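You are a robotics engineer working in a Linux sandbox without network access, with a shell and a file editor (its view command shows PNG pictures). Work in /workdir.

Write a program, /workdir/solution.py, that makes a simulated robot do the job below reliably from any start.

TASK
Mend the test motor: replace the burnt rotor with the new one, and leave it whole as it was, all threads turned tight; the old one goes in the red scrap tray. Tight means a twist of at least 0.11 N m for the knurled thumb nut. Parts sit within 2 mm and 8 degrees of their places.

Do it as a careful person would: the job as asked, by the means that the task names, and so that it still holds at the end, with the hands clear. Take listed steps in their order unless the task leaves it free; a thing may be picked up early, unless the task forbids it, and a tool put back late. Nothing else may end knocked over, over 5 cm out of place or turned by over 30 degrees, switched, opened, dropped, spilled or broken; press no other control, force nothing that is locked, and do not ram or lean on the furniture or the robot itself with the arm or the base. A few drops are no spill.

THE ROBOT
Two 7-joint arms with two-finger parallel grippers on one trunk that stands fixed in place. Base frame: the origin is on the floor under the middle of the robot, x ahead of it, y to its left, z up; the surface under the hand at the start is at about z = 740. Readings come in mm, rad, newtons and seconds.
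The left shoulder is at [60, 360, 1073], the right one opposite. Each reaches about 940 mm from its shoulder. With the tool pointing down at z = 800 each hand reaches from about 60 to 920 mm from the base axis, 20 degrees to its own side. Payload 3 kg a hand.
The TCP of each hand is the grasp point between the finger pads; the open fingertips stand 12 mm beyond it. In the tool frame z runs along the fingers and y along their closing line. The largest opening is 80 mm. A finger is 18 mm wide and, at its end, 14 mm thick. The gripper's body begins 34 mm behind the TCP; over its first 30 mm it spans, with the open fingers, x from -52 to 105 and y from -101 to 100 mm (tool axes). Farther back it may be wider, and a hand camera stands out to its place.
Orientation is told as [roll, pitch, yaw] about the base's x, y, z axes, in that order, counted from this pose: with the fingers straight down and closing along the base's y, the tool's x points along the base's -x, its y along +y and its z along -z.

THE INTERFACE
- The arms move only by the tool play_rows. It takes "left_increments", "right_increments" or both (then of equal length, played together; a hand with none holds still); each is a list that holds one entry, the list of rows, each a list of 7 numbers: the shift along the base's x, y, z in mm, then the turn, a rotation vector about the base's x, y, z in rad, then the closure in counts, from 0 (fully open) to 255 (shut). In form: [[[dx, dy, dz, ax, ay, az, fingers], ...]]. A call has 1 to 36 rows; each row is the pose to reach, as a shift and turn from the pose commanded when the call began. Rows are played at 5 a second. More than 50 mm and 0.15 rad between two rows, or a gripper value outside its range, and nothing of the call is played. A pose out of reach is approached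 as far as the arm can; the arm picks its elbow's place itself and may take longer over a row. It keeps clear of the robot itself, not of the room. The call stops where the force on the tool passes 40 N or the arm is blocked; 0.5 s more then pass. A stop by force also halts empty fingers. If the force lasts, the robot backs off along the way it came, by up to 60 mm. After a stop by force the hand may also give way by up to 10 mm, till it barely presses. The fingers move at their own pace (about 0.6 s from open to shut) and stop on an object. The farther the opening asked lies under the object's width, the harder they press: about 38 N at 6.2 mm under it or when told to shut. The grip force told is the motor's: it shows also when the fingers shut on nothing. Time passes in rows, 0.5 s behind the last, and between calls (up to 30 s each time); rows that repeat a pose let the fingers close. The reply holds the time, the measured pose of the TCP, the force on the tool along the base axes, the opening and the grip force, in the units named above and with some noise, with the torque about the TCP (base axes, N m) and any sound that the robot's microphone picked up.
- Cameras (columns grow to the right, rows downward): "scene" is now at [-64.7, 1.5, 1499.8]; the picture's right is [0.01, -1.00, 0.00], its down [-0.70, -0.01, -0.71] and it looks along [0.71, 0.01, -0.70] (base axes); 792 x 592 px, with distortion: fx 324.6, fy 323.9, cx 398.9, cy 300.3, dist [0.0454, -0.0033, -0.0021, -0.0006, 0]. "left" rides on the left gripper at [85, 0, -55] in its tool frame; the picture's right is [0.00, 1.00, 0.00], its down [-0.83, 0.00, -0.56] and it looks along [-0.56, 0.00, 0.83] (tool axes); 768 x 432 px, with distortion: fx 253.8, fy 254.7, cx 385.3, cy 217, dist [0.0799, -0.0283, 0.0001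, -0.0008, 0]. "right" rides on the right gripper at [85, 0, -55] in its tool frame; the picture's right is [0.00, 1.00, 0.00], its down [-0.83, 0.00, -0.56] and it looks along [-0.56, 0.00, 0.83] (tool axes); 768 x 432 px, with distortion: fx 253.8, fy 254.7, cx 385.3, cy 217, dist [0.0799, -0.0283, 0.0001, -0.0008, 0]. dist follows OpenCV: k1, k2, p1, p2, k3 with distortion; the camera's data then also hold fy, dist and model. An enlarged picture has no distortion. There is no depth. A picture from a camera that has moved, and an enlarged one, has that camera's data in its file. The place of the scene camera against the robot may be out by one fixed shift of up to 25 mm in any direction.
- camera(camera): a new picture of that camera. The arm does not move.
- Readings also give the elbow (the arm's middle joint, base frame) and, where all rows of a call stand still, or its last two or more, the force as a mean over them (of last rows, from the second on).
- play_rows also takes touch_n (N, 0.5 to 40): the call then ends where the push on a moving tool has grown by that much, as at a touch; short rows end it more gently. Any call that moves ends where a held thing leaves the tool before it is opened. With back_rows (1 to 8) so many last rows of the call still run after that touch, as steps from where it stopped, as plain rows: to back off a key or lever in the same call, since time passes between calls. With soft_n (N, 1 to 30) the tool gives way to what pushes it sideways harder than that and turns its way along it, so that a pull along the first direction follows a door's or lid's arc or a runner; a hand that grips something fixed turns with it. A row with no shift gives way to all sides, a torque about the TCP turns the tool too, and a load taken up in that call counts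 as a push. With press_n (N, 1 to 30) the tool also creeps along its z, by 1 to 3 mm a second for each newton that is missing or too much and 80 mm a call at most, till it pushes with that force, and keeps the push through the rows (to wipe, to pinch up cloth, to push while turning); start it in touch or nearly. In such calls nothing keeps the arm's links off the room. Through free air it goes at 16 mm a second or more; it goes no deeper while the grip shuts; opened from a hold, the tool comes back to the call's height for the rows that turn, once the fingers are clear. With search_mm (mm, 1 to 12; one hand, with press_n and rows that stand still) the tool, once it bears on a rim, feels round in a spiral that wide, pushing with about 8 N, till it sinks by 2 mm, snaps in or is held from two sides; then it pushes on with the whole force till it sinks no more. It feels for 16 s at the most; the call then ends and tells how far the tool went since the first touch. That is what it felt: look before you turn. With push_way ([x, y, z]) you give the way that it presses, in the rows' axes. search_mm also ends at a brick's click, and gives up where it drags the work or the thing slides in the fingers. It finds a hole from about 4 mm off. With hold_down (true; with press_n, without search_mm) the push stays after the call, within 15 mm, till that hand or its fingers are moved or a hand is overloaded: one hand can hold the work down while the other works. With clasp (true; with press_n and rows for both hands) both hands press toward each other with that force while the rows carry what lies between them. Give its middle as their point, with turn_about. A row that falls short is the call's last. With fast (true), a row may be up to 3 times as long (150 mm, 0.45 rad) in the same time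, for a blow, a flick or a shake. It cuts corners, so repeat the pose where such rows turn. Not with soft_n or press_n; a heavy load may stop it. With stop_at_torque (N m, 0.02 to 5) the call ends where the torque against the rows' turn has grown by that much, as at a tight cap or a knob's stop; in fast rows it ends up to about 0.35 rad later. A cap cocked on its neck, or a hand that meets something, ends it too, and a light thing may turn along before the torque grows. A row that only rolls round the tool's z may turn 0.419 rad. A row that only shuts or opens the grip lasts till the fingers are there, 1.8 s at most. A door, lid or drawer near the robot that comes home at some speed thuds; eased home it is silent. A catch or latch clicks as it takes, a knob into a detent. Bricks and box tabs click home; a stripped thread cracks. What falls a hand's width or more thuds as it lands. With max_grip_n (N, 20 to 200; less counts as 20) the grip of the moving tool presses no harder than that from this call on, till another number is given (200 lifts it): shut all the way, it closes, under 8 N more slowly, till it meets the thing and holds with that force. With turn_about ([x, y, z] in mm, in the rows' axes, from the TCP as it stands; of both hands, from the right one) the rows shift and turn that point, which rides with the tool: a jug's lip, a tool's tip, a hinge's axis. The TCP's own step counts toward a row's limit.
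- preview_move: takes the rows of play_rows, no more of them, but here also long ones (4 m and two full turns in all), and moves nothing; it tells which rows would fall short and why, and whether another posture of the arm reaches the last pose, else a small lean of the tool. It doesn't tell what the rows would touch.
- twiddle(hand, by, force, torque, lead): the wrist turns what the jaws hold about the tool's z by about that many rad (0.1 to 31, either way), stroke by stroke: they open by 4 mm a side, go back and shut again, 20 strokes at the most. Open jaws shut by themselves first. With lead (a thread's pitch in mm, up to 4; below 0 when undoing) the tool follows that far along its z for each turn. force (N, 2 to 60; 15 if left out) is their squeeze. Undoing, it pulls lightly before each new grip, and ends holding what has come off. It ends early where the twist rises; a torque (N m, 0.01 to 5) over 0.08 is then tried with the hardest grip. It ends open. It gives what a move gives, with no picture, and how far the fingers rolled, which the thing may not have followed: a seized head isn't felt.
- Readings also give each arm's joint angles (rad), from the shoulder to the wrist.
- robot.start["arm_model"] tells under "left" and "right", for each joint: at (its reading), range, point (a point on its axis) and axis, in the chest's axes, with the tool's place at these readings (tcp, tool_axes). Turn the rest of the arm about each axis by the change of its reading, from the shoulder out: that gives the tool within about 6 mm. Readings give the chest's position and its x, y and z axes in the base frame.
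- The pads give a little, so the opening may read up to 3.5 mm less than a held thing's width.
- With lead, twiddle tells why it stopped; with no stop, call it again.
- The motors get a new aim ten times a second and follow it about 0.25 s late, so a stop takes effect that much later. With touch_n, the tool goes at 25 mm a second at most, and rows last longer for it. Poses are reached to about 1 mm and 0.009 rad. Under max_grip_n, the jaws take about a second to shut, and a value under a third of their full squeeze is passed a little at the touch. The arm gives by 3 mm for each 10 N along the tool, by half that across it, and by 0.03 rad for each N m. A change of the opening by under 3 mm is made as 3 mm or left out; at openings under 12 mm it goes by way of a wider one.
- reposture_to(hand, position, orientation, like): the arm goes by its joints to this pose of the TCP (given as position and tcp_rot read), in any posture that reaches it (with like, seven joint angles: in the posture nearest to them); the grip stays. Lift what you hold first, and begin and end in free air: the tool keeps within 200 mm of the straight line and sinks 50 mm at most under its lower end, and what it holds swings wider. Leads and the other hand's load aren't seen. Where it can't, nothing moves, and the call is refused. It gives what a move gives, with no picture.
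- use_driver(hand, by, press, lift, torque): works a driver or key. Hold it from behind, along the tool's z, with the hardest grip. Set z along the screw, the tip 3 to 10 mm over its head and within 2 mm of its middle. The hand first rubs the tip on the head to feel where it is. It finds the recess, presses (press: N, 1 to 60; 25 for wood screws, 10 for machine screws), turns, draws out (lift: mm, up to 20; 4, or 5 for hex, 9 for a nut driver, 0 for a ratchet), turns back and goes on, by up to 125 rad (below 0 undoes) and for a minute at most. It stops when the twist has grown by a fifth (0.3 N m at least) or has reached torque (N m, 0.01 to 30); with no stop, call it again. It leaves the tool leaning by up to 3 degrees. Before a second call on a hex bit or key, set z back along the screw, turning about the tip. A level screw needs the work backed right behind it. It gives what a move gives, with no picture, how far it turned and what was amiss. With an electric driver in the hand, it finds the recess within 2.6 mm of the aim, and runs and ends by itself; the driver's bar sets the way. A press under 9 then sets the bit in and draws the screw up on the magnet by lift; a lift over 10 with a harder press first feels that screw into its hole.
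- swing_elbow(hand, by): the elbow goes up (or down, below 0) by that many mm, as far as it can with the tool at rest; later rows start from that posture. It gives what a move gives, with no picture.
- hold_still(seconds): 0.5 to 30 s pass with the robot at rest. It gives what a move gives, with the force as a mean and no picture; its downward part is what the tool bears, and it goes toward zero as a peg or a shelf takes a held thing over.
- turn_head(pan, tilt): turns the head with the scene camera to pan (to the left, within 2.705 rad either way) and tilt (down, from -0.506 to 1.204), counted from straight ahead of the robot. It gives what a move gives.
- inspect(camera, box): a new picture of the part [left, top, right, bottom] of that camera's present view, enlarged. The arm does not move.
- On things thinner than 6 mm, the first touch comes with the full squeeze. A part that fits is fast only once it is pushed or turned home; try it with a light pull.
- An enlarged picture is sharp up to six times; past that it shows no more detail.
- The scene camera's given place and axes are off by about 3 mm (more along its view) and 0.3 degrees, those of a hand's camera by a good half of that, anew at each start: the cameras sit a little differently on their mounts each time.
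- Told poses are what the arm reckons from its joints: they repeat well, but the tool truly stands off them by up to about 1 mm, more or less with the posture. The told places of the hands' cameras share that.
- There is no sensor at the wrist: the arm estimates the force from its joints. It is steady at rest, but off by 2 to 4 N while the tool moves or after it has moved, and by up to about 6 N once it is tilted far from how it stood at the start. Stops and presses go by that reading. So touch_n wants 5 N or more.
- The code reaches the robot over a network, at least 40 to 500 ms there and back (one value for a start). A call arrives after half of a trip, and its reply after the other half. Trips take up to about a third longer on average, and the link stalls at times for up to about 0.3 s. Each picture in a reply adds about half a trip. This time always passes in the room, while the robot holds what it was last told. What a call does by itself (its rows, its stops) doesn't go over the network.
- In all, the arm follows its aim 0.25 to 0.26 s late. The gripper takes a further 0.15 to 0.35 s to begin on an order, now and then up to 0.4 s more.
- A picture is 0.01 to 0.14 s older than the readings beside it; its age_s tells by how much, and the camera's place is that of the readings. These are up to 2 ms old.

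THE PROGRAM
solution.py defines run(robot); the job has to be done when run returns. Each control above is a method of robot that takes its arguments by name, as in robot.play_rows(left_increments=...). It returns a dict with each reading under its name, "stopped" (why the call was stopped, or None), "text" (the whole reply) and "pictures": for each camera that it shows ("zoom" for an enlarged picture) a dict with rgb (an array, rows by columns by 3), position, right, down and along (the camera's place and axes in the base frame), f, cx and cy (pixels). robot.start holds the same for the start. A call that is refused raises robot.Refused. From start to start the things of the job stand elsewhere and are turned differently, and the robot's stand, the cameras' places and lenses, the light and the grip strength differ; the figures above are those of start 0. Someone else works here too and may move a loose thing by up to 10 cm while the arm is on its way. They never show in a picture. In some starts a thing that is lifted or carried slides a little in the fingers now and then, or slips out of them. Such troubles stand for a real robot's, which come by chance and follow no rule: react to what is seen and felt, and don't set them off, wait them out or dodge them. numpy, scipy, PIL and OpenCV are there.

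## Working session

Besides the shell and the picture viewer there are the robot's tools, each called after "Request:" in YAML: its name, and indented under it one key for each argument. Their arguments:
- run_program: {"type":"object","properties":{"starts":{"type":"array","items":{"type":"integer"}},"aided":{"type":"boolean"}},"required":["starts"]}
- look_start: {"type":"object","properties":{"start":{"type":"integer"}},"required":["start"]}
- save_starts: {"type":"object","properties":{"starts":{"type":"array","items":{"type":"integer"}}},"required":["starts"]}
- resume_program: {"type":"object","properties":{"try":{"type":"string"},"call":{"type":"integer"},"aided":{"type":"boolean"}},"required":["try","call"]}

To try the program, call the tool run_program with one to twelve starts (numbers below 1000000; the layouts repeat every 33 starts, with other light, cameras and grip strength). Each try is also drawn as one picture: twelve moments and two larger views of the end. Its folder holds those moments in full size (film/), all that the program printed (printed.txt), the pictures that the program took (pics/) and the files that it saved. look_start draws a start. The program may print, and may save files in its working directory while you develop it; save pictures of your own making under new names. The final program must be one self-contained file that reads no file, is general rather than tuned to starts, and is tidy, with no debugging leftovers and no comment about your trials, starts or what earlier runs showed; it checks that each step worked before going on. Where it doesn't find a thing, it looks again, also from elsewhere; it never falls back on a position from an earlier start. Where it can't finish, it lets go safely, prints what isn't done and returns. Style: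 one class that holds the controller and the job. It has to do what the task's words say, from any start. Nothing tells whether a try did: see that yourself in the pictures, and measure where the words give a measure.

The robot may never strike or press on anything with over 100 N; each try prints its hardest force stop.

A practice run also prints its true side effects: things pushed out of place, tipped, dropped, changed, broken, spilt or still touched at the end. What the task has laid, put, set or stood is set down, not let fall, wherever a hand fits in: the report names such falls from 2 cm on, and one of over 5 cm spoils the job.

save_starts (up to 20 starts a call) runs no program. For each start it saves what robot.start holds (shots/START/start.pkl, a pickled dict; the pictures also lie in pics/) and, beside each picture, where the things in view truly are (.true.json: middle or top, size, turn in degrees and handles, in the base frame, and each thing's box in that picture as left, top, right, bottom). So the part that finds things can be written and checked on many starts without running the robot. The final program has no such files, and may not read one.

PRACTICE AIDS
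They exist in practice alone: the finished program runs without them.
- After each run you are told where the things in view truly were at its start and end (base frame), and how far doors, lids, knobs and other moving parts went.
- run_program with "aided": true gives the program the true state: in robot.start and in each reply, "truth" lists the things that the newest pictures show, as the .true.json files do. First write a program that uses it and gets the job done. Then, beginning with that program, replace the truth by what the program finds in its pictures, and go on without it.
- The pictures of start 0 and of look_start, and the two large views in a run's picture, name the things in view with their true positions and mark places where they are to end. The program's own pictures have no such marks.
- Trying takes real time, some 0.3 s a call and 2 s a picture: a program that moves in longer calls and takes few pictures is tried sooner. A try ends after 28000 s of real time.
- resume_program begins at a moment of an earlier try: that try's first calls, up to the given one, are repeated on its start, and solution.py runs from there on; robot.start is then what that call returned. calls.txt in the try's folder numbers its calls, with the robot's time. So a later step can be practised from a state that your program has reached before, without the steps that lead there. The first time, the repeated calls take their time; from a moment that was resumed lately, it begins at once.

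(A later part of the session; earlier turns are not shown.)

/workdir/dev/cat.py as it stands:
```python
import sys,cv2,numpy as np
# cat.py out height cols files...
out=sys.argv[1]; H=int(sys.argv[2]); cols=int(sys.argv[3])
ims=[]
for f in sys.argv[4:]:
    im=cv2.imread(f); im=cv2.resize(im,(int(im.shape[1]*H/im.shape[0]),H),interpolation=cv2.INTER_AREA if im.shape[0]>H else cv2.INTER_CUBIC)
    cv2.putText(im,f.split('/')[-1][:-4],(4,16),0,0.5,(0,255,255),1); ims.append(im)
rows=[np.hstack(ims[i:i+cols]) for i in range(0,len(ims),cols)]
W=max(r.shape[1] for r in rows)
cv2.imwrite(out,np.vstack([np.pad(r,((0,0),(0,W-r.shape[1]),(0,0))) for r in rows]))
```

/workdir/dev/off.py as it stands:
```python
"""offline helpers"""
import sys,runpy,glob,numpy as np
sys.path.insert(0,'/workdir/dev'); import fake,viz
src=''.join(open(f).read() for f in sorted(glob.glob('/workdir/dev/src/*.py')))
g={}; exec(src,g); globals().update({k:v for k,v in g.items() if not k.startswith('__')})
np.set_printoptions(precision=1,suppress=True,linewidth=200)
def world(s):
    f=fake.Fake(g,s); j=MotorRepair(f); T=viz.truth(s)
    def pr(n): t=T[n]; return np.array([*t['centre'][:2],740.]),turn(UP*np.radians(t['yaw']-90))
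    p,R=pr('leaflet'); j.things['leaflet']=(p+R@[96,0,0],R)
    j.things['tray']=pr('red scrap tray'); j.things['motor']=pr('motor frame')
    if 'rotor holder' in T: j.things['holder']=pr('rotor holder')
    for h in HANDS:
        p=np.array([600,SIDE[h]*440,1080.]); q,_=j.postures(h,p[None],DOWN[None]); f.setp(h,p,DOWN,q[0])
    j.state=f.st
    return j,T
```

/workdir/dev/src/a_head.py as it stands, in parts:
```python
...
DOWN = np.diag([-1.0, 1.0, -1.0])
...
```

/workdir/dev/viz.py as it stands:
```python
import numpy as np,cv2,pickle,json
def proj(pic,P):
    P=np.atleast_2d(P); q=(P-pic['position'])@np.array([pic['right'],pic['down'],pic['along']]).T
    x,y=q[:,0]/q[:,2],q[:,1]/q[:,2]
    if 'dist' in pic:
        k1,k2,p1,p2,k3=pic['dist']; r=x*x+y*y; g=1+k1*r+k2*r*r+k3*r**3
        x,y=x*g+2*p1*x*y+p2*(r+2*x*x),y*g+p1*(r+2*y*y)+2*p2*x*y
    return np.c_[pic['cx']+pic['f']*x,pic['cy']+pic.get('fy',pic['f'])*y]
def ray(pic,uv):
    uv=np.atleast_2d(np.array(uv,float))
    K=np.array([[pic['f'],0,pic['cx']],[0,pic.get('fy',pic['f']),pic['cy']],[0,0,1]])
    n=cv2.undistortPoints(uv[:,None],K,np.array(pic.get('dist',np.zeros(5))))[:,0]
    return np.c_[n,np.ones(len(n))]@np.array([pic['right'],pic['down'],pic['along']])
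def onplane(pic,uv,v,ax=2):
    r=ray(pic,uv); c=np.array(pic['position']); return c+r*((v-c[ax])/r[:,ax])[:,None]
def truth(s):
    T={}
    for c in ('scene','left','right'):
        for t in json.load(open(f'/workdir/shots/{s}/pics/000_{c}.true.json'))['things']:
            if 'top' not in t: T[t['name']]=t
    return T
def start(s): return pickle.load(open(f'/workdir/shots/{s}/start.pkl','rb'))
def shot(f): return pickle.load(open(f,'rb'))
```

Request:
run_program:
  starts: [0,2,5,9,10,13,14,20,21,25,29,31]
  aided: true

```text
start 0: the program ran to its end; ended at 18 s after 17 calls; force stops 0; side effects: none; picture: runs/014_start0/film.png
truly, at the start (base frame, mm): motor frame middle [720.0, -120.0, 798.0], turned 90.0 degrees; field stator middle [720.0, -120.0, 793.0], turned 90.0 degrees; new rotor middle [621.0, -62.0, 754.0], turned 28.0 degrees; bearing bridge middle [720.0, -120.0, 827.0], turned 90.0 degrees; knurled thumb nut middle [720.0, -153.0, 848.0], turned 90.0 degrees; knurled thumb nut middle [720.0, -87.0, 848.0], turned 90.0 degrees; burnt rotor middle [720.0, -120.0, 798.0], turned 90.0 degrees; red scrap tray top [720.0, 105.0, 743.0], turned 90.0 degrees; rotor holder middle [720.0, -300.0, 748.0], turned 90.0 degrees; leaflet middle [474.0, -123.0, 873.0], turned 91.0 degrees; red scrap tray middle [720.0, 105.0, 760.0], turned 90.0 degrees
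truly, at the end (base frame, mm): motor frame middle [720.0, -120.0, 798.0], turned 90.0 degrees; field stator middle [720.0, -120.0, 793.0], turned 90.0 degrees; new rotor middle [621.0, -62.0, 754.0], turned 28.0 degrees; bearing bridge middle [720.0, -120.0, 827.0], turned 90.0 degrees; knurled thumb nut middle [720.0, -153.0, 848.0], turned 90.0 degrees; knurled thumb nut middle [720.0, -87.0, 848.0], turned 90.0 degrees; burnt rotor middle [720.0, -120.0, 798.0], turned 90.0 degrees; red scrap tray top [720.0, 105.0, 743.0], turned 90.0 degrees; leaflet middle [474.0, -123.0, 873.0], turned 91.0 degrees; red scrap tray middle [720.0, 105.0, 760.0], turned 90.0 degrees; rotor holder middle [720.0, -300.0, 748.0], turned 90.0 degrees
  14.7 swing r [720.3, -119.7, 899.9] [0.0, -0.002, 1.4] F [0.1, 0.3, -0.2] w 60.1 0.1 q 0.148 -0.988 ['right hand out of reach, approached as far as the arm can: row 1']

start 2: the program ran to its end; ended at 24 s after 18 calls; force stops 0; side effects: none; picture: runs/014_start2/film.png
truly, at the start (base frame, mm): motor frame middle [720.0, -20.0, 798.0], turned 90.0 degrees; field stator middle [720.0, -20.0, 793.0], turned 90.0 degrees; new rotor middle [752.0, -127.0, 755.0], turned -79.0 degrees; bearing bridge middle [720.0, -20.0, 827.0], turned 90.0 degrees; knurled thumb nut middle [720.0, -53.0, 848.0], turned 90.0 degrees; knurled thumb nut middle [720.0, 13.0, 848.0], turned 90.0 degrees; burnt rotor middle [720.0, -20.0, 798.0], turned 90.0 degrees; red scrap tray top [720.0, 205.0, 743.0], turned 90.0 degrees; leaflet middle [478.0, -57.0, 873.0], turned 91.0 degrees; red scrap tray middle [720.0, 205.0, 760.0], turned 90.0 degrees
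truly, at the end (base frame, mm): motor frame middle [720.0, -20.0, 798.0], turned 90.0 degrees; field stator middle [720.0, -20.0, 793.0], turned 90.0 degrees; new rotor middle [752.0, -127.0, 755.0], turned -79.0 degrees; bearing bridge middle [720.0, -20.0, 827.0], turned 90.0 degrees; knurled thumb nut middle [720.0, -53.0, 848.0], turned 90.0 degrees; knurled thumb nut middle [720.0, 13.0, 848.0], turned 90.0 degrees; burnt rotor middle [720.0, -20.0, 798.0], turned 90.0 degrees; red scrap tray top [720.0, 205.0, 743.0], turned 90.0 degrees; rotor holder middle [823.0, -112.0, 748.0], turned 99.0 degrees; leaflet middle [478.0, -57.0, 873.0], turned 91.0 degrees; red scrap tray middle [720.0, 205.0, 760.0], turned 90.0 degrees
  15.8 swing r [719.9, -20.0, 900.2] [0.004, -0.002, 1.4] F [-1.4, 2.3, 1.7] w 60.0 0.1 q 0.279 -0.812 ['right hand out of reach, approached as far as the arm can: row 1']

start 5: the program ran to its end; ended at 18 s after 17 calls; force stops 0; side effects: none; picture: runs/014_start5/film.png
truly, at the start (base frame, mm): motor frame middle [720.0, 80.0, 798.0], turned 90.0 degrees; field stator middle [720.0, 80.0, 793.0], turned 90.0 degrees; new rotor middle [627.0, 58.0, 754.0], turned 124.0 degrees; bearing bridge middle [720.0, 80.0, 827.0], turned 90.0 degrees; knurled thumb nut middle [720.0, 47.0, 848.0], turned 90.0 degrees; knurled thumb nut middle [720.0, 113.0, 848.0], turned 90.0 degrees; burnt rotor middle [720.0, 80.0, 798.0], turned 90.0 degrees; red scrap tray top [720.0, 305.0, 743.0], turned 90.0 degrees; leaflet middle [476.0, 80.0, 873.0], turned 90.0 degrees; red scrap tray middle [720.0, 305.0, 760.0], turned 90.0 degrees; rotor holder middle [720.0, -100.0, 748.0], turned 90.0 degrees
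truly, at the end (base frame, mm): motor frame middle [720.0, 80.0, 798.0], turned 90.0 degrees; field stator middle [720.0, 80.0, 793.0], turned 90.0 degrees; new rotor middle [627.0, 58.0, 754.0], turned 124.0 degrees; bearing bridge middle [720.0, 80.0, 827.0], turned 90.0 degrees; knurled thumb nut middle [720.0, 47.0, 848.0], turned 90.0 degrees; burnt rotor middle [720.0, 80.0, 798.0], turned 90.0 degrees; red scrap tray top [720.0, 305.0, 743.0], turned 90.0 degrees; leaflet middle [476.0, 80.0, 873.0], turned 90.0 degrees; rotor holder middle [720.0, -100.0, 748.0], turned 90.0 degrees; red scrap tray middle [720.0, 305.0, 760.0], turned 90.0 degrees
  13.7 swing l [719.9, 80.4, 900.2] [-0.001, 0.002, -1.4] F [0.9, 0.2, 1.2] w 60.1 0.1 q 0.264 -0.885 ['left hand out of reach, approached as far as the arm can: row 1']

start 9: the program ran to its end; ended at 24 s after 18 calls; force stops 0; side effects: none; picture: runs/014_start9/film.png
truly, at the start (base frame, mm): motor frame middle [720.0, -70.0, 798.0], turned 90.0 degrees; field stator middle [720.0, -70.0, 793.0], turned 90.0 degrees; new rotor middle [756.0, 47.0, 754.0], turned 57.0 degrees; bearing bridge middle [720.0, -70.0, 827.0], turned 90.0 degrees; knurled thumb nut middle [720.0, -103.0, 848.0], turned 90.0 degrees; knurled thumb nut middle [720.0, -37.0, 848.0], turned 90.0 degrees; burnt rotor middle [720.0, -70.0, 798.0], turned 90.0 degrees; red scrap tray top [720.0, 155.0, 743.0], turned 90.0 degrees; leaflet middle [505.0, 28.0, 873.0], turned 86.0 degrees; red scrap tray middle [720.0, 155.0, 760.0], turned 90.0 degrees; rotor holder middle [720.0, -250.0, 748.0], turned 90.0 degrees
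truly, at the end (base frame, mm): motor frame middle [720.0, -70.0, 798.0], turned 90.0 degrees; field stator middle [720.0, -70.0, 793.0], turned 90.0 degrees; new rotor middle [756.0, 47.0, 754.0], turned 57.0 degrees; bearing bridge middle [720.0, -70.0, 827.0], turned 90.0 degrees; knurled thumb nut middle [720.0, -103.0, 848.0], turned 90.0 degrees; knurled thumb nut middle [720.0, -37.0, 848.0], turned 90.0 degrees; burnt rotor middle [720.0, -70.0, 798.0], turned 90.0 degrees; red scrap tray top [720.0, 155.0, 743.0], turned 90.0 degrees; red scrap tray middle [720.0, 155.0, 760.0], turned 90.0 degrees; leaflet middle [505.0, 28.0, 873.0], turned 86.0 degrees; rotor holder middle [720.0, -250.0, 748.0], turned 90.0 degrees
  16.8 swing r [720.3, -69.9, 899.9] [-0.002, 0.0, 1.401] F [0.7, 0.5, -2.6] w 60.0 0.0 q 0.276 -0.869 ['right hand out of reach, approached as far as the arm can: row 1']
  22.9 swing r [736.2, 47.6, 874.1] [0.002, 0.302, -3.141] F [-0.2, -0.8, -1.0] w 60.0 0.2 q 0.298 -2.255 ['right hand out of reach, approached as far as the arm can: row 1']

start 10: the program crashed; ended at 15 s after 14 calls; force stops 0; side effects: none; picture: runs/014_start10/film.png
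truly, at the start (base frame, mm): motor frame middle [770.0, 30.0, 798.0], turned 90.0 degrees; field stator middle [770.0, 30.0, 793.0], turned 90.0 degrees; new rotor middle [886.0, -131.0, 754.0], turned 108.0 degrees; bearing bridge middle [770.0, 30.0, 827.0], turned 90.0 degrees; knurled thumb nut middle [770.0, -3.0, 848.0], turned 90.0 degrees; knurled thumb nut middle [770.0, 63.0, 848.0], turned 90.0 degrees; burnt rotor middle [770.0, 30.0, 798.0], turned 90.0 degrees; red scrap tray top [749.0, 158.0, 743.0], turned 1.0 degrees; leaflet middle [525.0, 38.0, 873.0], turned 92.0 degrees; red scrap tray middle [749.0, 158.0, 760.0], turned 1.0 degrees; rotor holder middle [770.0, -150.0, 748.0], turned 90.0 degrees
truly, at the end (base frame, mm): motor frame middle [770.0, 30.0, 798.0], turned 90.0 degrees; field stator middle [770.0, 30.0, 793.0], turned 90.0 degrees; new rotor middle [886.0, -131.0, 754.0], turned 108.0 degrees; bearing bridge middle [770.0, 30.0, 827.0], turned 90.0 degrees; knurled thumb nut middle [770.0, -3.0, 848.0], turned 90.0 degrees; knurled thumb nut middle [770.0, 63.0, 848.0], turned 90.0 degrees; burnt rotor middle [770.0, 30.0, 798.0], turned 90.0 degrees; red scrap tray top [749.0, 158.0, 743.0], turned 1.0 degrees; red scrap tray middle [749.0, 158.0, 760.0], turned 1.0 degrees; rotor holder middle [770.0, -150.0, 748.0], turned 90.0 degrees; leaflet middle [525.0, 38.0, 873.0], turned 92.0 degrees
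  14.8 swing l [769.7, 30.2, 900.3] [0.0, 0.004, -1.398] F [-0.9, -1.0, 0.8] w 60.1 0.1 q 0.188 -0.897 ['left hand out of reach, approached as far as the arm can: row 1']
Traceback (most recent call last):
  File "solution.py", line 414, in run
    j.travel(h,P[r.argmax()]); zoom('r',n,130); keep('w',h,robot.camera(camera=h))
    ~~~~~~~~^^^^^^^^^^^^^^^^^
  File "solution.py", line 347, in travel
    raise RuntimeError("the %s arm finds no clear way" % hand)
RuntimeError: the left arm finds no clear way

start 13: the program ran to its end; ended at 26 s after 18 calls; force stops 0; side effects: none; picture: runs/014_start13/film.png
truly, at the start (base frame, mm): motor frame middle [720.0, -70.0, 798.0], turned 90.0 degrees; field stator middle [720.0, -70.0, 793.0], turned 90.0 degrees; new rotor middle [810.0, -9.0, 754.0], turned -44.0 degrees; bearing bridge middle [720.0, -70.0, 827.0], turned 90.0 degrees; knurled thumb nut middle [720.0, -103.0, 848.0], turned 90.0 degrees; knurled thumb nut middle [720.0, -37.0, 848.0], turned 90.0 degrees; burnt rotor middle [720.0, -70.0, 798.0], turned 90.0 degrees; red scrap tray top [720.0, 155.0, 743.0], turned 90.0 degrees; leaflet middle [509.0, 23.0, 873.0], turned 82.0 degrees; rotor holder middle [720.0, -250.0, 748.0], turned 90.0 degrees; red scrap tray middle [720.0, 155.0, 760.0], turned 90.0 degrees
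truly, at the end (base frame, mm): motor frame middle [720.0, -70.0, 798.0], turned 90.0 degrees; field stator middle [720.0, -70.0, 793.0], turned 90.0 degrees; new rotor middle [810.0, -9.0, 754.0], turned -44.0 degrees; bearing bridge middle [720.0, -70.0, 827.0], turned 90.0 degrees; knurled thumb nut middle [720.0, -103.0, 848.0], turned 90.0 degrees; knurled thumb nut middle [720.0, -37.0, 848.0], turned 90.0 degrees; burnt rotor middle [720.0, -70.0, 798.0], turned 90.0 degrees; red scrap tray top [720.0, 155.0, 743.0], turned 90.0 degrees; red scrap tray middle [720.0, 155.0, 760.0], turned 90.0 degrees; leaflet middle [509.0, 23.0, 873.0], turned 82.0 degrees; rotor holder middle [720.0, -250.0, 748.0], turned 90.0 degrees
  18.3 swing r [719.7, -69.7, 900.1] [0.0, -0.002, 1.402] F [-1.8, -1.5, 0.1] w 60.0 0.0 q 0.264 -0.874 ['right hand out of reach, approached as far as the arm can: row 1']
  24.8 swing r [790.1, -8.8, 874.4] [0.004, 0.298, -3.14] F [-0.4, -0.8, -1.7] w 60.0 0.0 q 0.255 -2.421 ['right hand out of reach, approached as far as the arm can: row 1']

start 14: the program ran to its end; ended at 20 s after 18 calls; force stops 0; side effects: none; picture: runs/014_start14/film.png
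truly, at the start (base frame, mm): motor frame middle [720.0, 30.0, 798.0], turned 90.0 degrees; field stator middle [720.0, 30.0, 793.0], turned 90.0 degrees; new rotor middle [786.0, 83.0, 757.0], turned -96.0 degrees; bearing bridge middle [720.0, 30.0, 827.0], turned 90.0 degrees; knurled thumb nut middle [720.0, -3.0, 848.0], turned 90.0 degrees; knurled thumb nut middle [720.0, 63.0, 848.0], turned 90.0 degrees; burnt rotor middle [720.0, 30.0, 798.0], turned 90.0 degrees; red scrap tray top [720.0, 255.0, 743.0], turned 90.0 degrees; leaflet middle [487.0, 13.0, 873.0], turned 93.0 degrees; rotor holder middle [720.0, -150.0, 748.0], turned 90.0 degrees; red scrap tray middle [720.0, 255.0, 760.0], turned 90.0 degrees
truly, at the end (base frame, mm): motor frame middle [720.0, 30.0, 798.0], turned 90.0 degrees; field stator middle [720.0, 30.0, 793.0], turned 90.0 degrees; new rotor middle [786.0, 83.0, 757.0], turned -96.0 degrees; bearing bridge middle [720.0, 30.0, 827.0], turned 90.0 degrees; knurled thumb nut middle [720.0, -3.0, 848.0], turned 90.0 degrees; knurled thumb nut middle [720.0, 63.0, 848.0], turned 90.0 degrees; burnt rotor middle [720.0, 30.0, 798.0], turned 90.0 degrees; red scrap tray top [720.0, 255.0, 743.0], turned 90.0 degrees; red scrap tray middle [720.0, 255.0, 760.0], turned 90.0 degrees; rotor holder middle [720.0, -150.0, 748.0], turned 90.0 degrees; leaflet middle [487.0, 13.0, 873.0], turned 93.0 degrees
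  15.2 swing l [720.1, 29.4, 899.7] [0.002, 0.0, -1.396] F [1.0, 0.4, 1.0] w 60.1 0.1 q 0.311 -0.801 ['left hand out of reach, approached as far as the arm can: row 1']
  20.2 swing l [786.3, 82.7, 826.7] [0.0, 0.0, 3.141] F [-1.7, -0.3, 1.6] w 60.1 0.0 q 0.37 -2.63 ['left hand out of reach, approached as far as the arm can: row 1']

start 20: the program ran to its end; ended at 21 s after 17 calls; force stops 0; side effects: none; picture: runs/014_start20/film.png
truly, at the start (base frame, mm): motor frame middle [770.0, -70.0, 798.0], turned 90.0 degrees; field stator middle [770.0, -70.0, 793.0], turned 90.0 degrees; new rotor middle [764.0, 50.0, 754.0], turned -75.0 degrees; bearing bridge middle [770.0, -70.0, 827.0], turned 90.0 degrees; knurled thumb nut middle [770.0, -103.0, 848.0], turned 90.0 degrees; knurled thumb nut middle [770.0, -37.0, 848.0], turned 90.0 degrees; burnt rotor middle [770.0, -70.0, 798.0], turned 90.0 degrees; red scrap tray top [770.0, 155.0, 743.0], turned 90.0 degrees; leaflet middle [553.0, 5.0, 873.0], turned 98.0 degrees; red scrap tray middle [770.0, 155.0, 760.0], turned 90.0 degrees; rotor holder middle [770.0, -250.0, 748.0], turned 90.0 degrees
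truly, at the end (base frame, mm): motor frame middle [770.0, -70.0, 798.0], turned 90.0 degrees; field stator middle [770.0, -70.0, 793.0], turned 90.0 degrees; new rotor middle [764.0, 50.0, 754.0], turned -75.0 degrees; bearing bridge middle [770.0, -70.0, 827.0], turned 90.0 degrees; knurled thumb nut middle [770.0, -103.0, 848.0], turned 90.0 degrees; knurled thumb nut middle [770.0, -37.0, 848.0], turned 90.0 degrees; burnt rotor middle [770.0, -70.0, 798.0], turned 90.0 degrees; red scrap tray top [770.0, 155.0, 743.0], turned 90.0 degrees; red scrap tray middle [770.0, 155.0, 760.0], turned 90.0 degrees; leaflet middle [553.0, 5.0, 873.0], turned 98.0 degrees; rotor holder middle [770.0, -250.0, 748.0], turned 90.0 degrees
  17.8 swing r [769.8, -69.8, 899.8] [0.002, 0.0, 1.398] F [-1.2, 0.7, -1.2] w 60.0 0.1 q 0.141 -0.956 ['right hand out of reach, approached as far as the arm can: row 1']

start 21: the program ran to its end; ended at 25 s after 17 calls; force stops 0; side effects: none; picture: runs/014_start21/film.png
truly, at the start (base frame, mm): motor frame middle [720.0, -120.0, 798.0], turned 90.0 degrees; field stator middle [720.0, -120.0, 793.0], turned 90.0 degrees; new rotor middle [635.0, -120.0, 754.0], turned 27.0 degrees; bearing bridge middle [720.0, -120.0, 827.0], turned 90.0 degrees; knurled thumb nut middle [720.0, -153.0, 848.0], turned 90.0 degrees; knurled thumb nut middle [720.0, -87.0, 848.0], turned 90.0 degrees; burnt rotor middle [720.0, -120.0, 798.0], turned 90.0 degrees; red scrap tray top [720.0, 105.0, 743.0], turned 90.0 degrees; leaflet middle [484.0, -116.0, 873.0], turned 90.0 degrees; red scrap tray middle [720.0, 105.0, 760.0], turned 90.0 degrees; rotor holder middle [720.0, -300.0, 748.0], turned 90.0 degrees
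truly, at the end (base frame, mm): motor frame middle [720.0, -120.0, 798.0], turned 90.0 degrees; field stator middle [720.0, -120.0, 793.0], turned 90.0 degrees; new rotor middle [635.0, -120.0, 754.0], turned 27.0 degrees; bearing bridge middle [720.0, -120.0, 827.0], turned 90.0 degrees; knurled thumb nut middle [720.0, -153.0, 848.0], turned 90.0 degrees; knurled thumb nut middle [720.0, -87.0, 848.0], turned 90.0 degrees; burnt rotor middle [720.0, -120.0, 798.0], turned 90.0 degrees; red scrap tray top [720.0, 105.0, 743.0], turned 90.0 degrees; leaflet middle [484.0, -116.0, 873.0], turned 90.0 degrees; rotor holder middle [720.0, -300.0, 748.0], turned 90.0 degrees; red scrap tray middle [720.0, 105.0, 760.0], turned 90.0 degrees
  20.3 swing r [720.3, -120.0, 900.1] [0.002, 0.002, 1.398] F [-0.7, 0.0, -0.1] w 60.0 0.0 q 0.253 -0.939 ['right hand out of reach, approached as far as the arm can: row 1']

start 25: the program ran to its end; ended at 23 s after 18 calls; force stops 0; side effects: none; picture: runs/014_start25/film.png
truly, at the start (base frame, mm): motor frame middle [720.0, -20.0, 798.0], turned 90.0 degrees; field stator middle [720.0, -20.0, 793.0], turned 90.0 degrees; new rotor middle [912.0, -160.0, 754.0], turned -52.0 degrees; bearing bridge middle [720.0, -20.0, 827.0], turned 90.0 degrees; knurled thumb nut middle [720.0, -53.0, 848.0], turned 90.0 degrees; knurled thumb nut middle [720.0, 13.0, 848.0], turned 90.0 degrees; burnt rotor middle [720.0, -20.0, 798.0], turned 90.0 degrees; red scrap tray top [720.0, 205.0, 743.0], turned 90.0 degrees; leaflet middle [513.0, -143.0, 873.0], turned 88.0 degrees; red scrap tray middle [720.0, 205.0, 760.0], turned 90.0 degrees; rotor holder middle [720.0, -200.0, 748.0], turned 90.0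 degrees
truly, at the end (base frame, mm): motor frame middle [720.0, -20.0, 798.0], turned 90.0 degrees; field stator middle [720.0, -20.0, 793.0], turned 90.0 degrees; new rotor middle [912.0, -160.0, 754.0], turned -52.0 degrees; bearing bridge middle [720.0, -20.0, 827.0], turned 90.0 degrees; knurled thumb nut middle [720.0, -53.0, 848.0], turned 90.0 degrees; knurled thumb nut middle [720.0, 13.0, 848.0], turned 90.0 degrees; burnt rotor middle [720.0, -20.0, 798.0], turned 90.0 degrees; red scrap tray top [720.0, 205.0, 743.0], turned 90.0 degrees; rotor holder middle [720.0, -200.0, 748.0], turned 90.0 degrees; leaflet middle [513.0, -143.0, 873.0], turned 88.0 degrees; red scrap tray middle [720.0, 205.0, 760.0], turned 90.0 degrees
  16.9 swing r [720.0, -20.0, 900.1] [-0.002, 0.0, 1.398] F [-0.7, 0.0, 1.4] w 60.0 0.2 q 0.262 -0.813 ['right hand out of reach, approached as far as the arm can: row 1']
  22.3 swing r [892.4, -160.2, 874.3] [-0.003, 0.3, 3.136] F [0.8, -1.5, 0.4] w 60.0 0.0 q 0.065 -2.824 ['right hand out of reach, approached as far as the arm can: row 1']

start 29: the program ran to its end; ended at 27 s after 18 calls; force stops 0; side effects: none; picture: runs/014_start29/film.png
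truly, at the start (base frame, mm): motor frame middle [770.0, -120.0, 798.0], turned 90.0 degrees; field stator middle [770.0, -120.0, 793.0], turned 90.0 degrees; new rotor middle [700.0, -262.0, 755.0], turned -90.0 degrees; bearing bridge middle [770.0, -120.0, 827.0], turned 90.0 degrees; knurled thumb nut middle [770.0, -153.0, 848.0], turned 90.0 degrees; knurled thumb nut middle [770.0, -87.0, 848.0], turned 90.0 degrees; burnt rotor middle [770.0, -120.0, 798.0], turned 90.0 degrees; red scrap tray top [770.0, 105.0, 743.0], turned 90.0 degrees; red scrap tray middle [770.0, 105.0, 760.0], turned 90.0 degrees; leaflet middle [519.0, -114.0, 873.0], turned 90.0 degrees
truly, at the end (base frame, mm): motor frame middle [770.0, -120.0, 798.0], turned 90.0 degrees; field stator middle [770.0, -120.0, 793.0], turned 90.0 degrees; new rotor middle [700.0, -262.0, 755.0], turned -90.0 degrees; bearing bridge middle [770.0, -120.0, 827.0], turned 90.0 degrees; knurled thumb nut middle [770.0, -153.0, 848.0], turned 90.0 degrees; knurled thumb nut middle [770.0, -87.0, 848.0], turned 90.0 degrees; burnt rotor middle [770.0, -120.0, 798.0], turned 90.0 degrees; red scrap tray top [770.0, 105.0, 743.0], turned 90.0 degrees; rotor holder middle [768.0, -277.0, 748.0], turned 68.0 degrees; leaflet middle [519.0, -114.0, 873.0], turned 90.0 degrees; red scrap tray middle [770.0, 105.0, 760.0], turned 90.0 degrees
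  19.2 swing r [770.1, -119.8, 900.0] [0.002, -0.002, 1.4] F [0.0, -0.4, 0.6] w 60.1 0.0 q 0.25 -0.974 ['right hand out of reach, approached as far as the arm can: row 1']
  25.2 swing r [700.0, -262.3, 825.3] [0.002, -0.003, 3.14] F [0.6, -1.3, 0.2] w 60.1 0.0 q 0.41 -2.744 ['right hand out of reach, approached as far as the arm can: row 1']

start 31: the program ran to its end; ended at 25 s after 17 calls; force stops 0; side effects: none; picture: runs/014_start31/film.png
truly, at the start (base frame, mm): motor frame middle [720.0, 30.0, 798.0], turned 90.0 degrees; field stator middle [720.0, 30.0, 793.0], turned 90.0 degrees; new rotor middle [646.0, 31.0, 754.0], turned -126.0 degrees; bearing bridge middle [720.0, 30.0, 827.0], turned 90.0 degrees; knurled thumb nut middle [720.0, -3.0, 848.0], turned 90.0 degrees; knurled thumb nut middle [720.0, 63.0, 848.0], turned 90.0 degrees; burnt rotor middle [720.0, 30.0, 798.0], turned 90.0 degrees; red scrap tray top [720.0, 255.0, 743.0], turned 90.0 degrees; leaflet middle [477.0, 31.0, 873.0], turned 91.0 degrees; red scrap tray middle [720.0, 255.0, 760.0], turned 90.0 degrees; rotor holder middle [720.0, -150.0, 748.0], turned 90.0 degrees
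truly, at the end (base frame, mm): motor frame middle [720.0, 30.0, 798.0], turned 90.0 degrees; field stator middle [720.0, 30.0, 793.0], turned 90.0 degrees; new rotor middle [646.0, 31.0, 754.0], turned -126.0 degrees; bearing bridge middle [720.0, 30.0, 827.0], turned 90.0 degrees; knurled thumb nut middle [720.0, -3.0, 848.0], turned 90.0 degrees; knurled thumb nut middle [720.0, 63.0, 848.0], turned 90.0 degrees; burnt rotor middle [720.0, 30.0, 798.0], turned 90.0 degrees; red scrap tray top [720.0, 255.0, 743.0], turned 90.0 degrees; leaflet middle [477.0, 31.0, 873.0], turned 91.0 degrees; rotor holder middle [720.0, -150.0, 748.0], turned 90.0 degrees; red scrap tray middle [720.0, 255.0, 760.0], turned 90.0 degrees
  19.6 swing l [720.2, 29.5, 900.3] [0.0, -0.002, -1.4] F [-0.3, -0.6, -1.1] w 60.0 0.1 q 0.271 -0.824 ['left hand out of reach, approached as far as the arm can: row 1']
```

```bash
cd /workdir; ls -lt --time-style=full-iso runs | head -15
```

```text
total 92
drwxr-xr-x 4 agent agent 4096 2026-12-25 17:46:35.748156328 +0000 014_start5
drwxr-xr-x 4 agent agent 4096 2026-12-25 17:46:35.128156305 +0000 014_start20
drwxr-xr-x 4 agent agent 4096 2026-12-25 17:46:33.752156255 +0000 014_start14
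drwxr-xr-x 4 agent agent 4096 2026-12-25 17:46:30.940156152 +0000 014_start10
drwxr-xr-x 4 agent agent 4096 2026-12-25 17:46:04.360155180 +0000 014_start13
drwxr-xr-x 4 agent agent 4096 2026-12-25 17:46:04.356155180 +0000 014_start31
drwxr-xr-x 4 agent agent 4096 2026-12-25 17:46:02.968155130 +0000 014_start9
drwxr-xr-x 4 agent agent 4096 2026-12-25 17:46:02.320155106 +0000 014_start2
drwxr-xr-x 4 agent agent 4096 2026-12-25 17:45:21.676153620 +0000 014_start29
drwxr-xr-x 4 agent agent 4096 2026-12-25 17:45:20.104153563 +0000 014_start21
drwxr-xr-x 4 agent agent 4096 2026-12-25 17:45:17.824153480 +0000 014_start25
drwxr-xr-x 4 agent agent 4096 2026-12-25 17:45:11.828153260 +0000 014_start0
drwxr-xr-x 4 agent agent 4096 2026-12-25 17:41:06.404144290 +0000 013_start0
drwxr-xr-x 4 agent agent 4096 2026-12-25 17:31:43.648123722 +0000 012_start0
```

```bash
cd /workdir/runs; python ../dev/cat.py /tmp/m.png 280 4 $(for s in 0 2 5 9 10 13 14 20 21 25 29 31; do echo 014_start$s/sl.png 014_start$s/sr.png; done)
```

```text
(no output)
```

View /tmp/m.png

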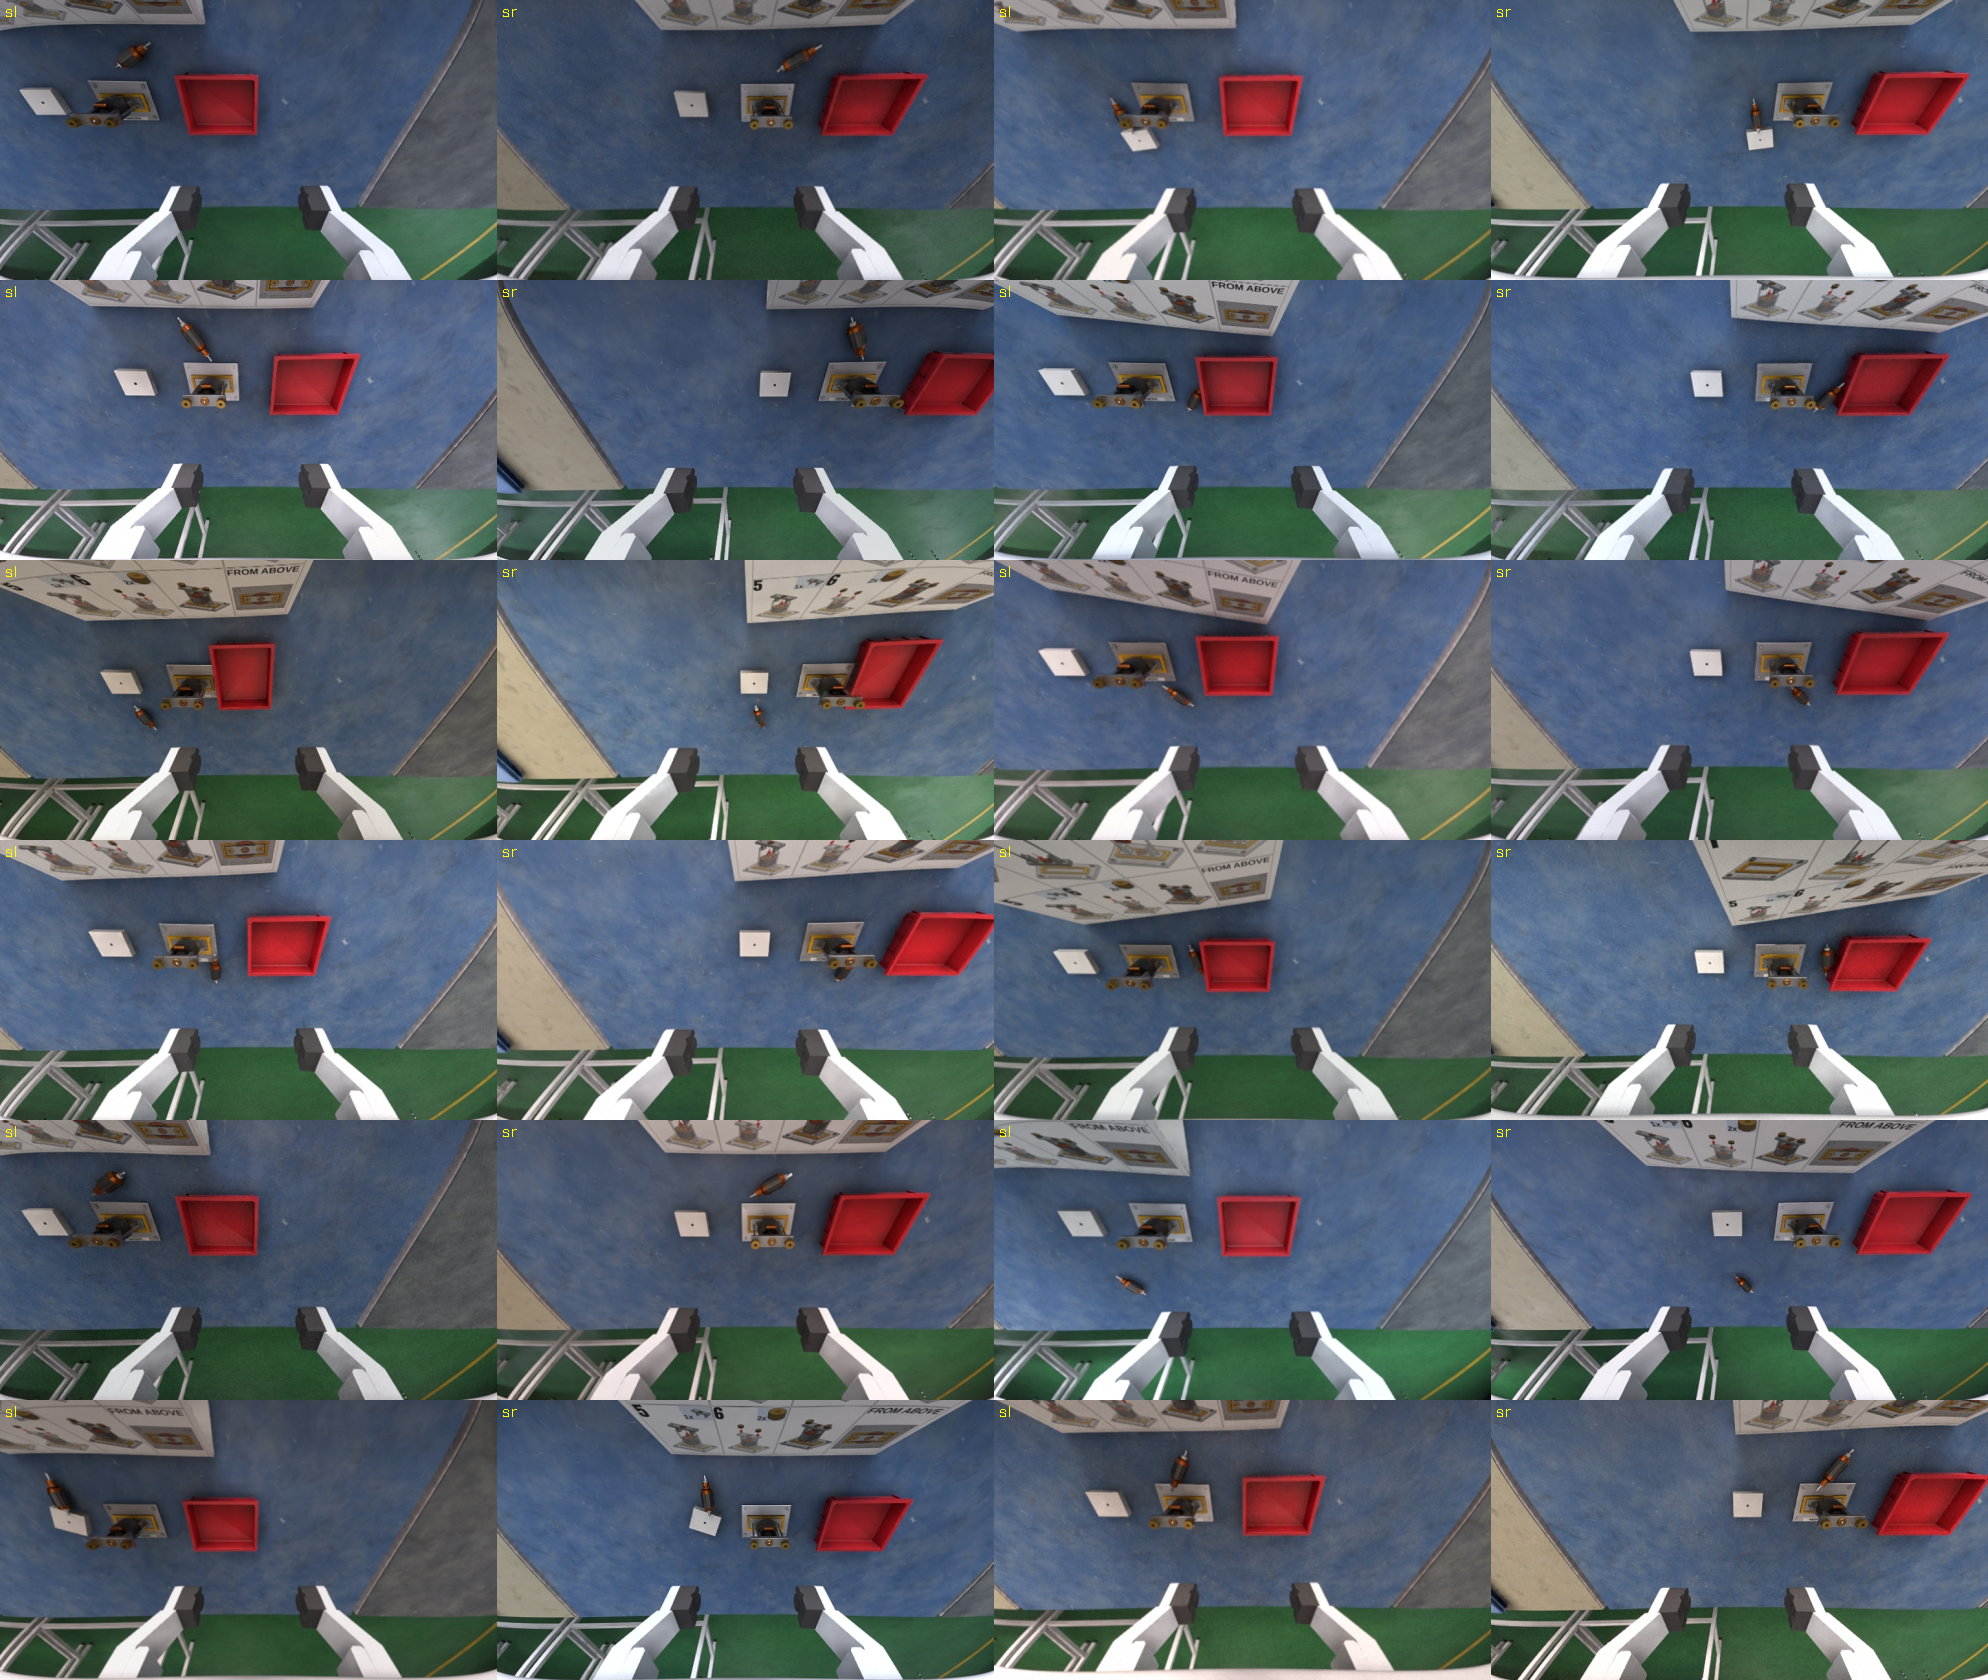

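```bash
cd /workdir/runs; python ../dev/cat.py /tmp/m.png 280 4 $(for s in 2 9 13 14 21 29; do echo 014_start$s/{fl,m0,m1,r}.png; done)
```

```text
(no output)
```

View /tmp/m.png

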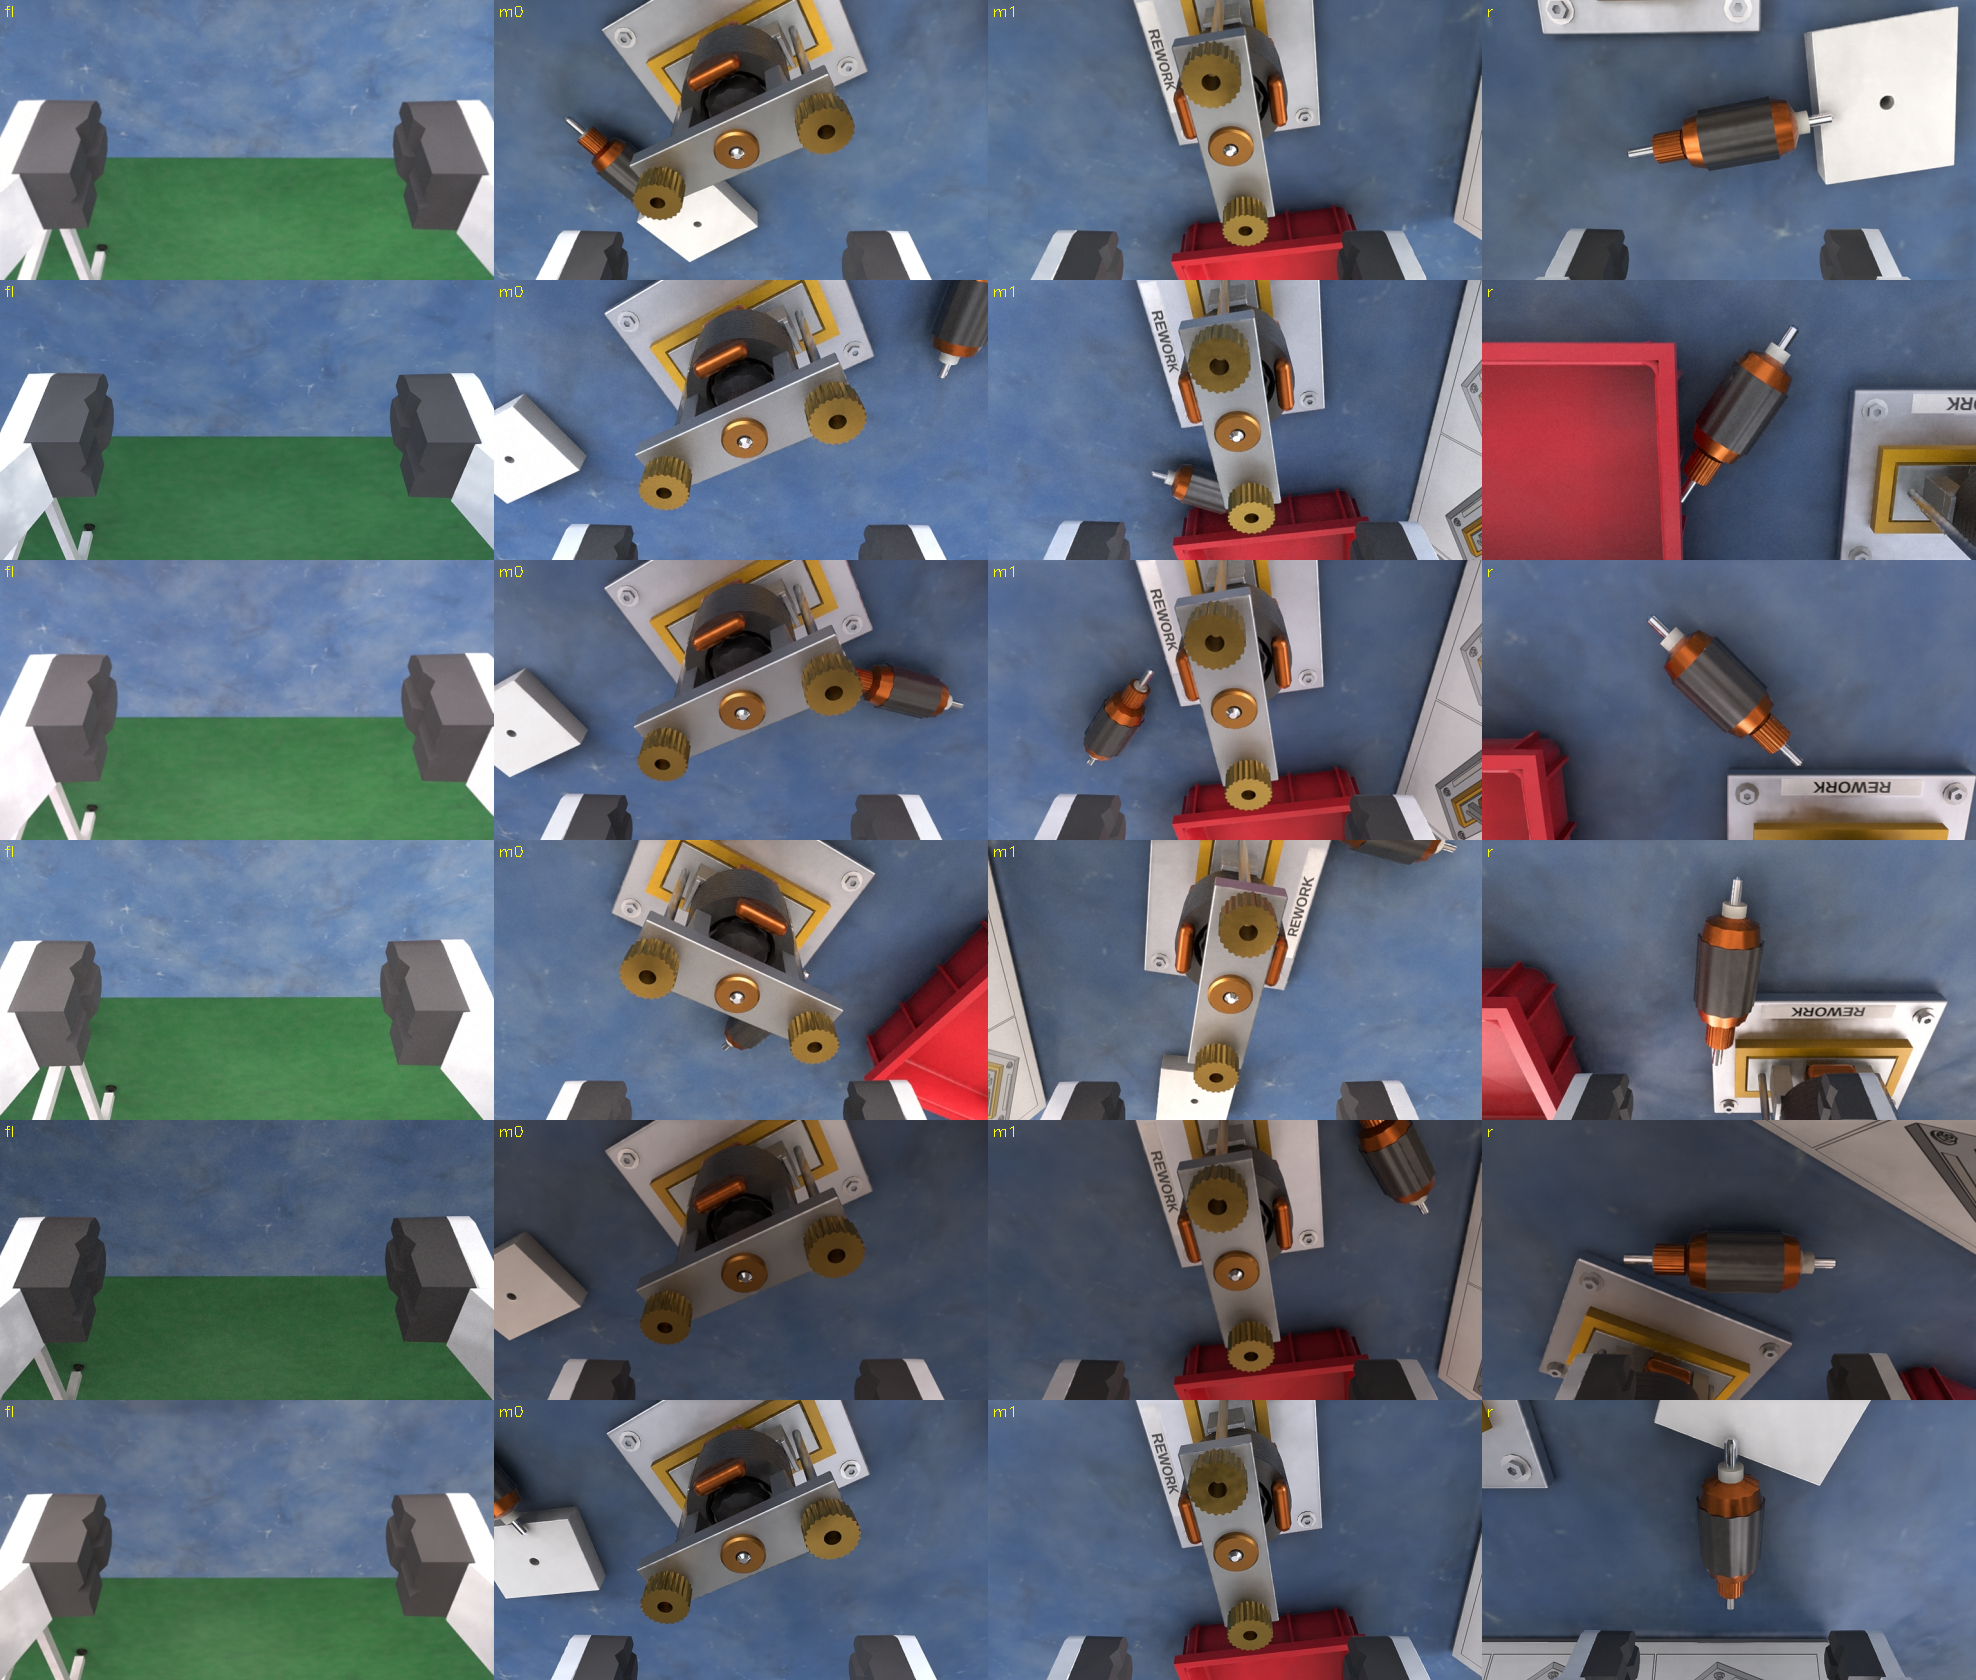

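```bash
cd /workdir; cat >> dev/viz.py <<'EOF'
def load(f):
    d=pickle.load(open(f+'.pkl','rb'))
    if 'rgb' not in d['pic']: d['pic']['rgb']=cv2.imread(f+'.png')[:,:,::-1].copy()
    return d
EOF
cat > /tmp/t.py <<'EOF'
import sys; sys.path.insert(0,'/workdir/dev')
from off import *
import cv2
d=viz.load('runs/014_start9/fl'); p=d['pic']; l=d['last']
t=np.array(l['left_position']); R=Rotation.from_euler('xyz',l['left_tcp_rot']).as_matrix()@DOWN
print(l['left_gripper_width'],R.T@(p['position']-t),p['f'],p['cx'],p['cy'])
im=cv2.resize(p['rgb'][:,:,::-1],None,fx=2,fy=2,interpolation=cv2.INTER_CUBIC)
for s in (-1,1):
  for x,y,z in [(x,y,z) for x in(-9,9) for y in (30,40,44) for z in (-7,12)]:
    u=viz.proj(p,t+R@[x,s*y,z])[0]*2+.5; cv2.circle(im,tuple(u.astype(int)),3,(0,0,255) if x>0 else (0,255,255),-1)
cv2.imwrite('/tmp/m.png',im[200:])
EOF
python /tmp/t.py
```

```text
60.0 [ 85.2  -0.1 -55.5] 775.7 384.4 -64.2
```

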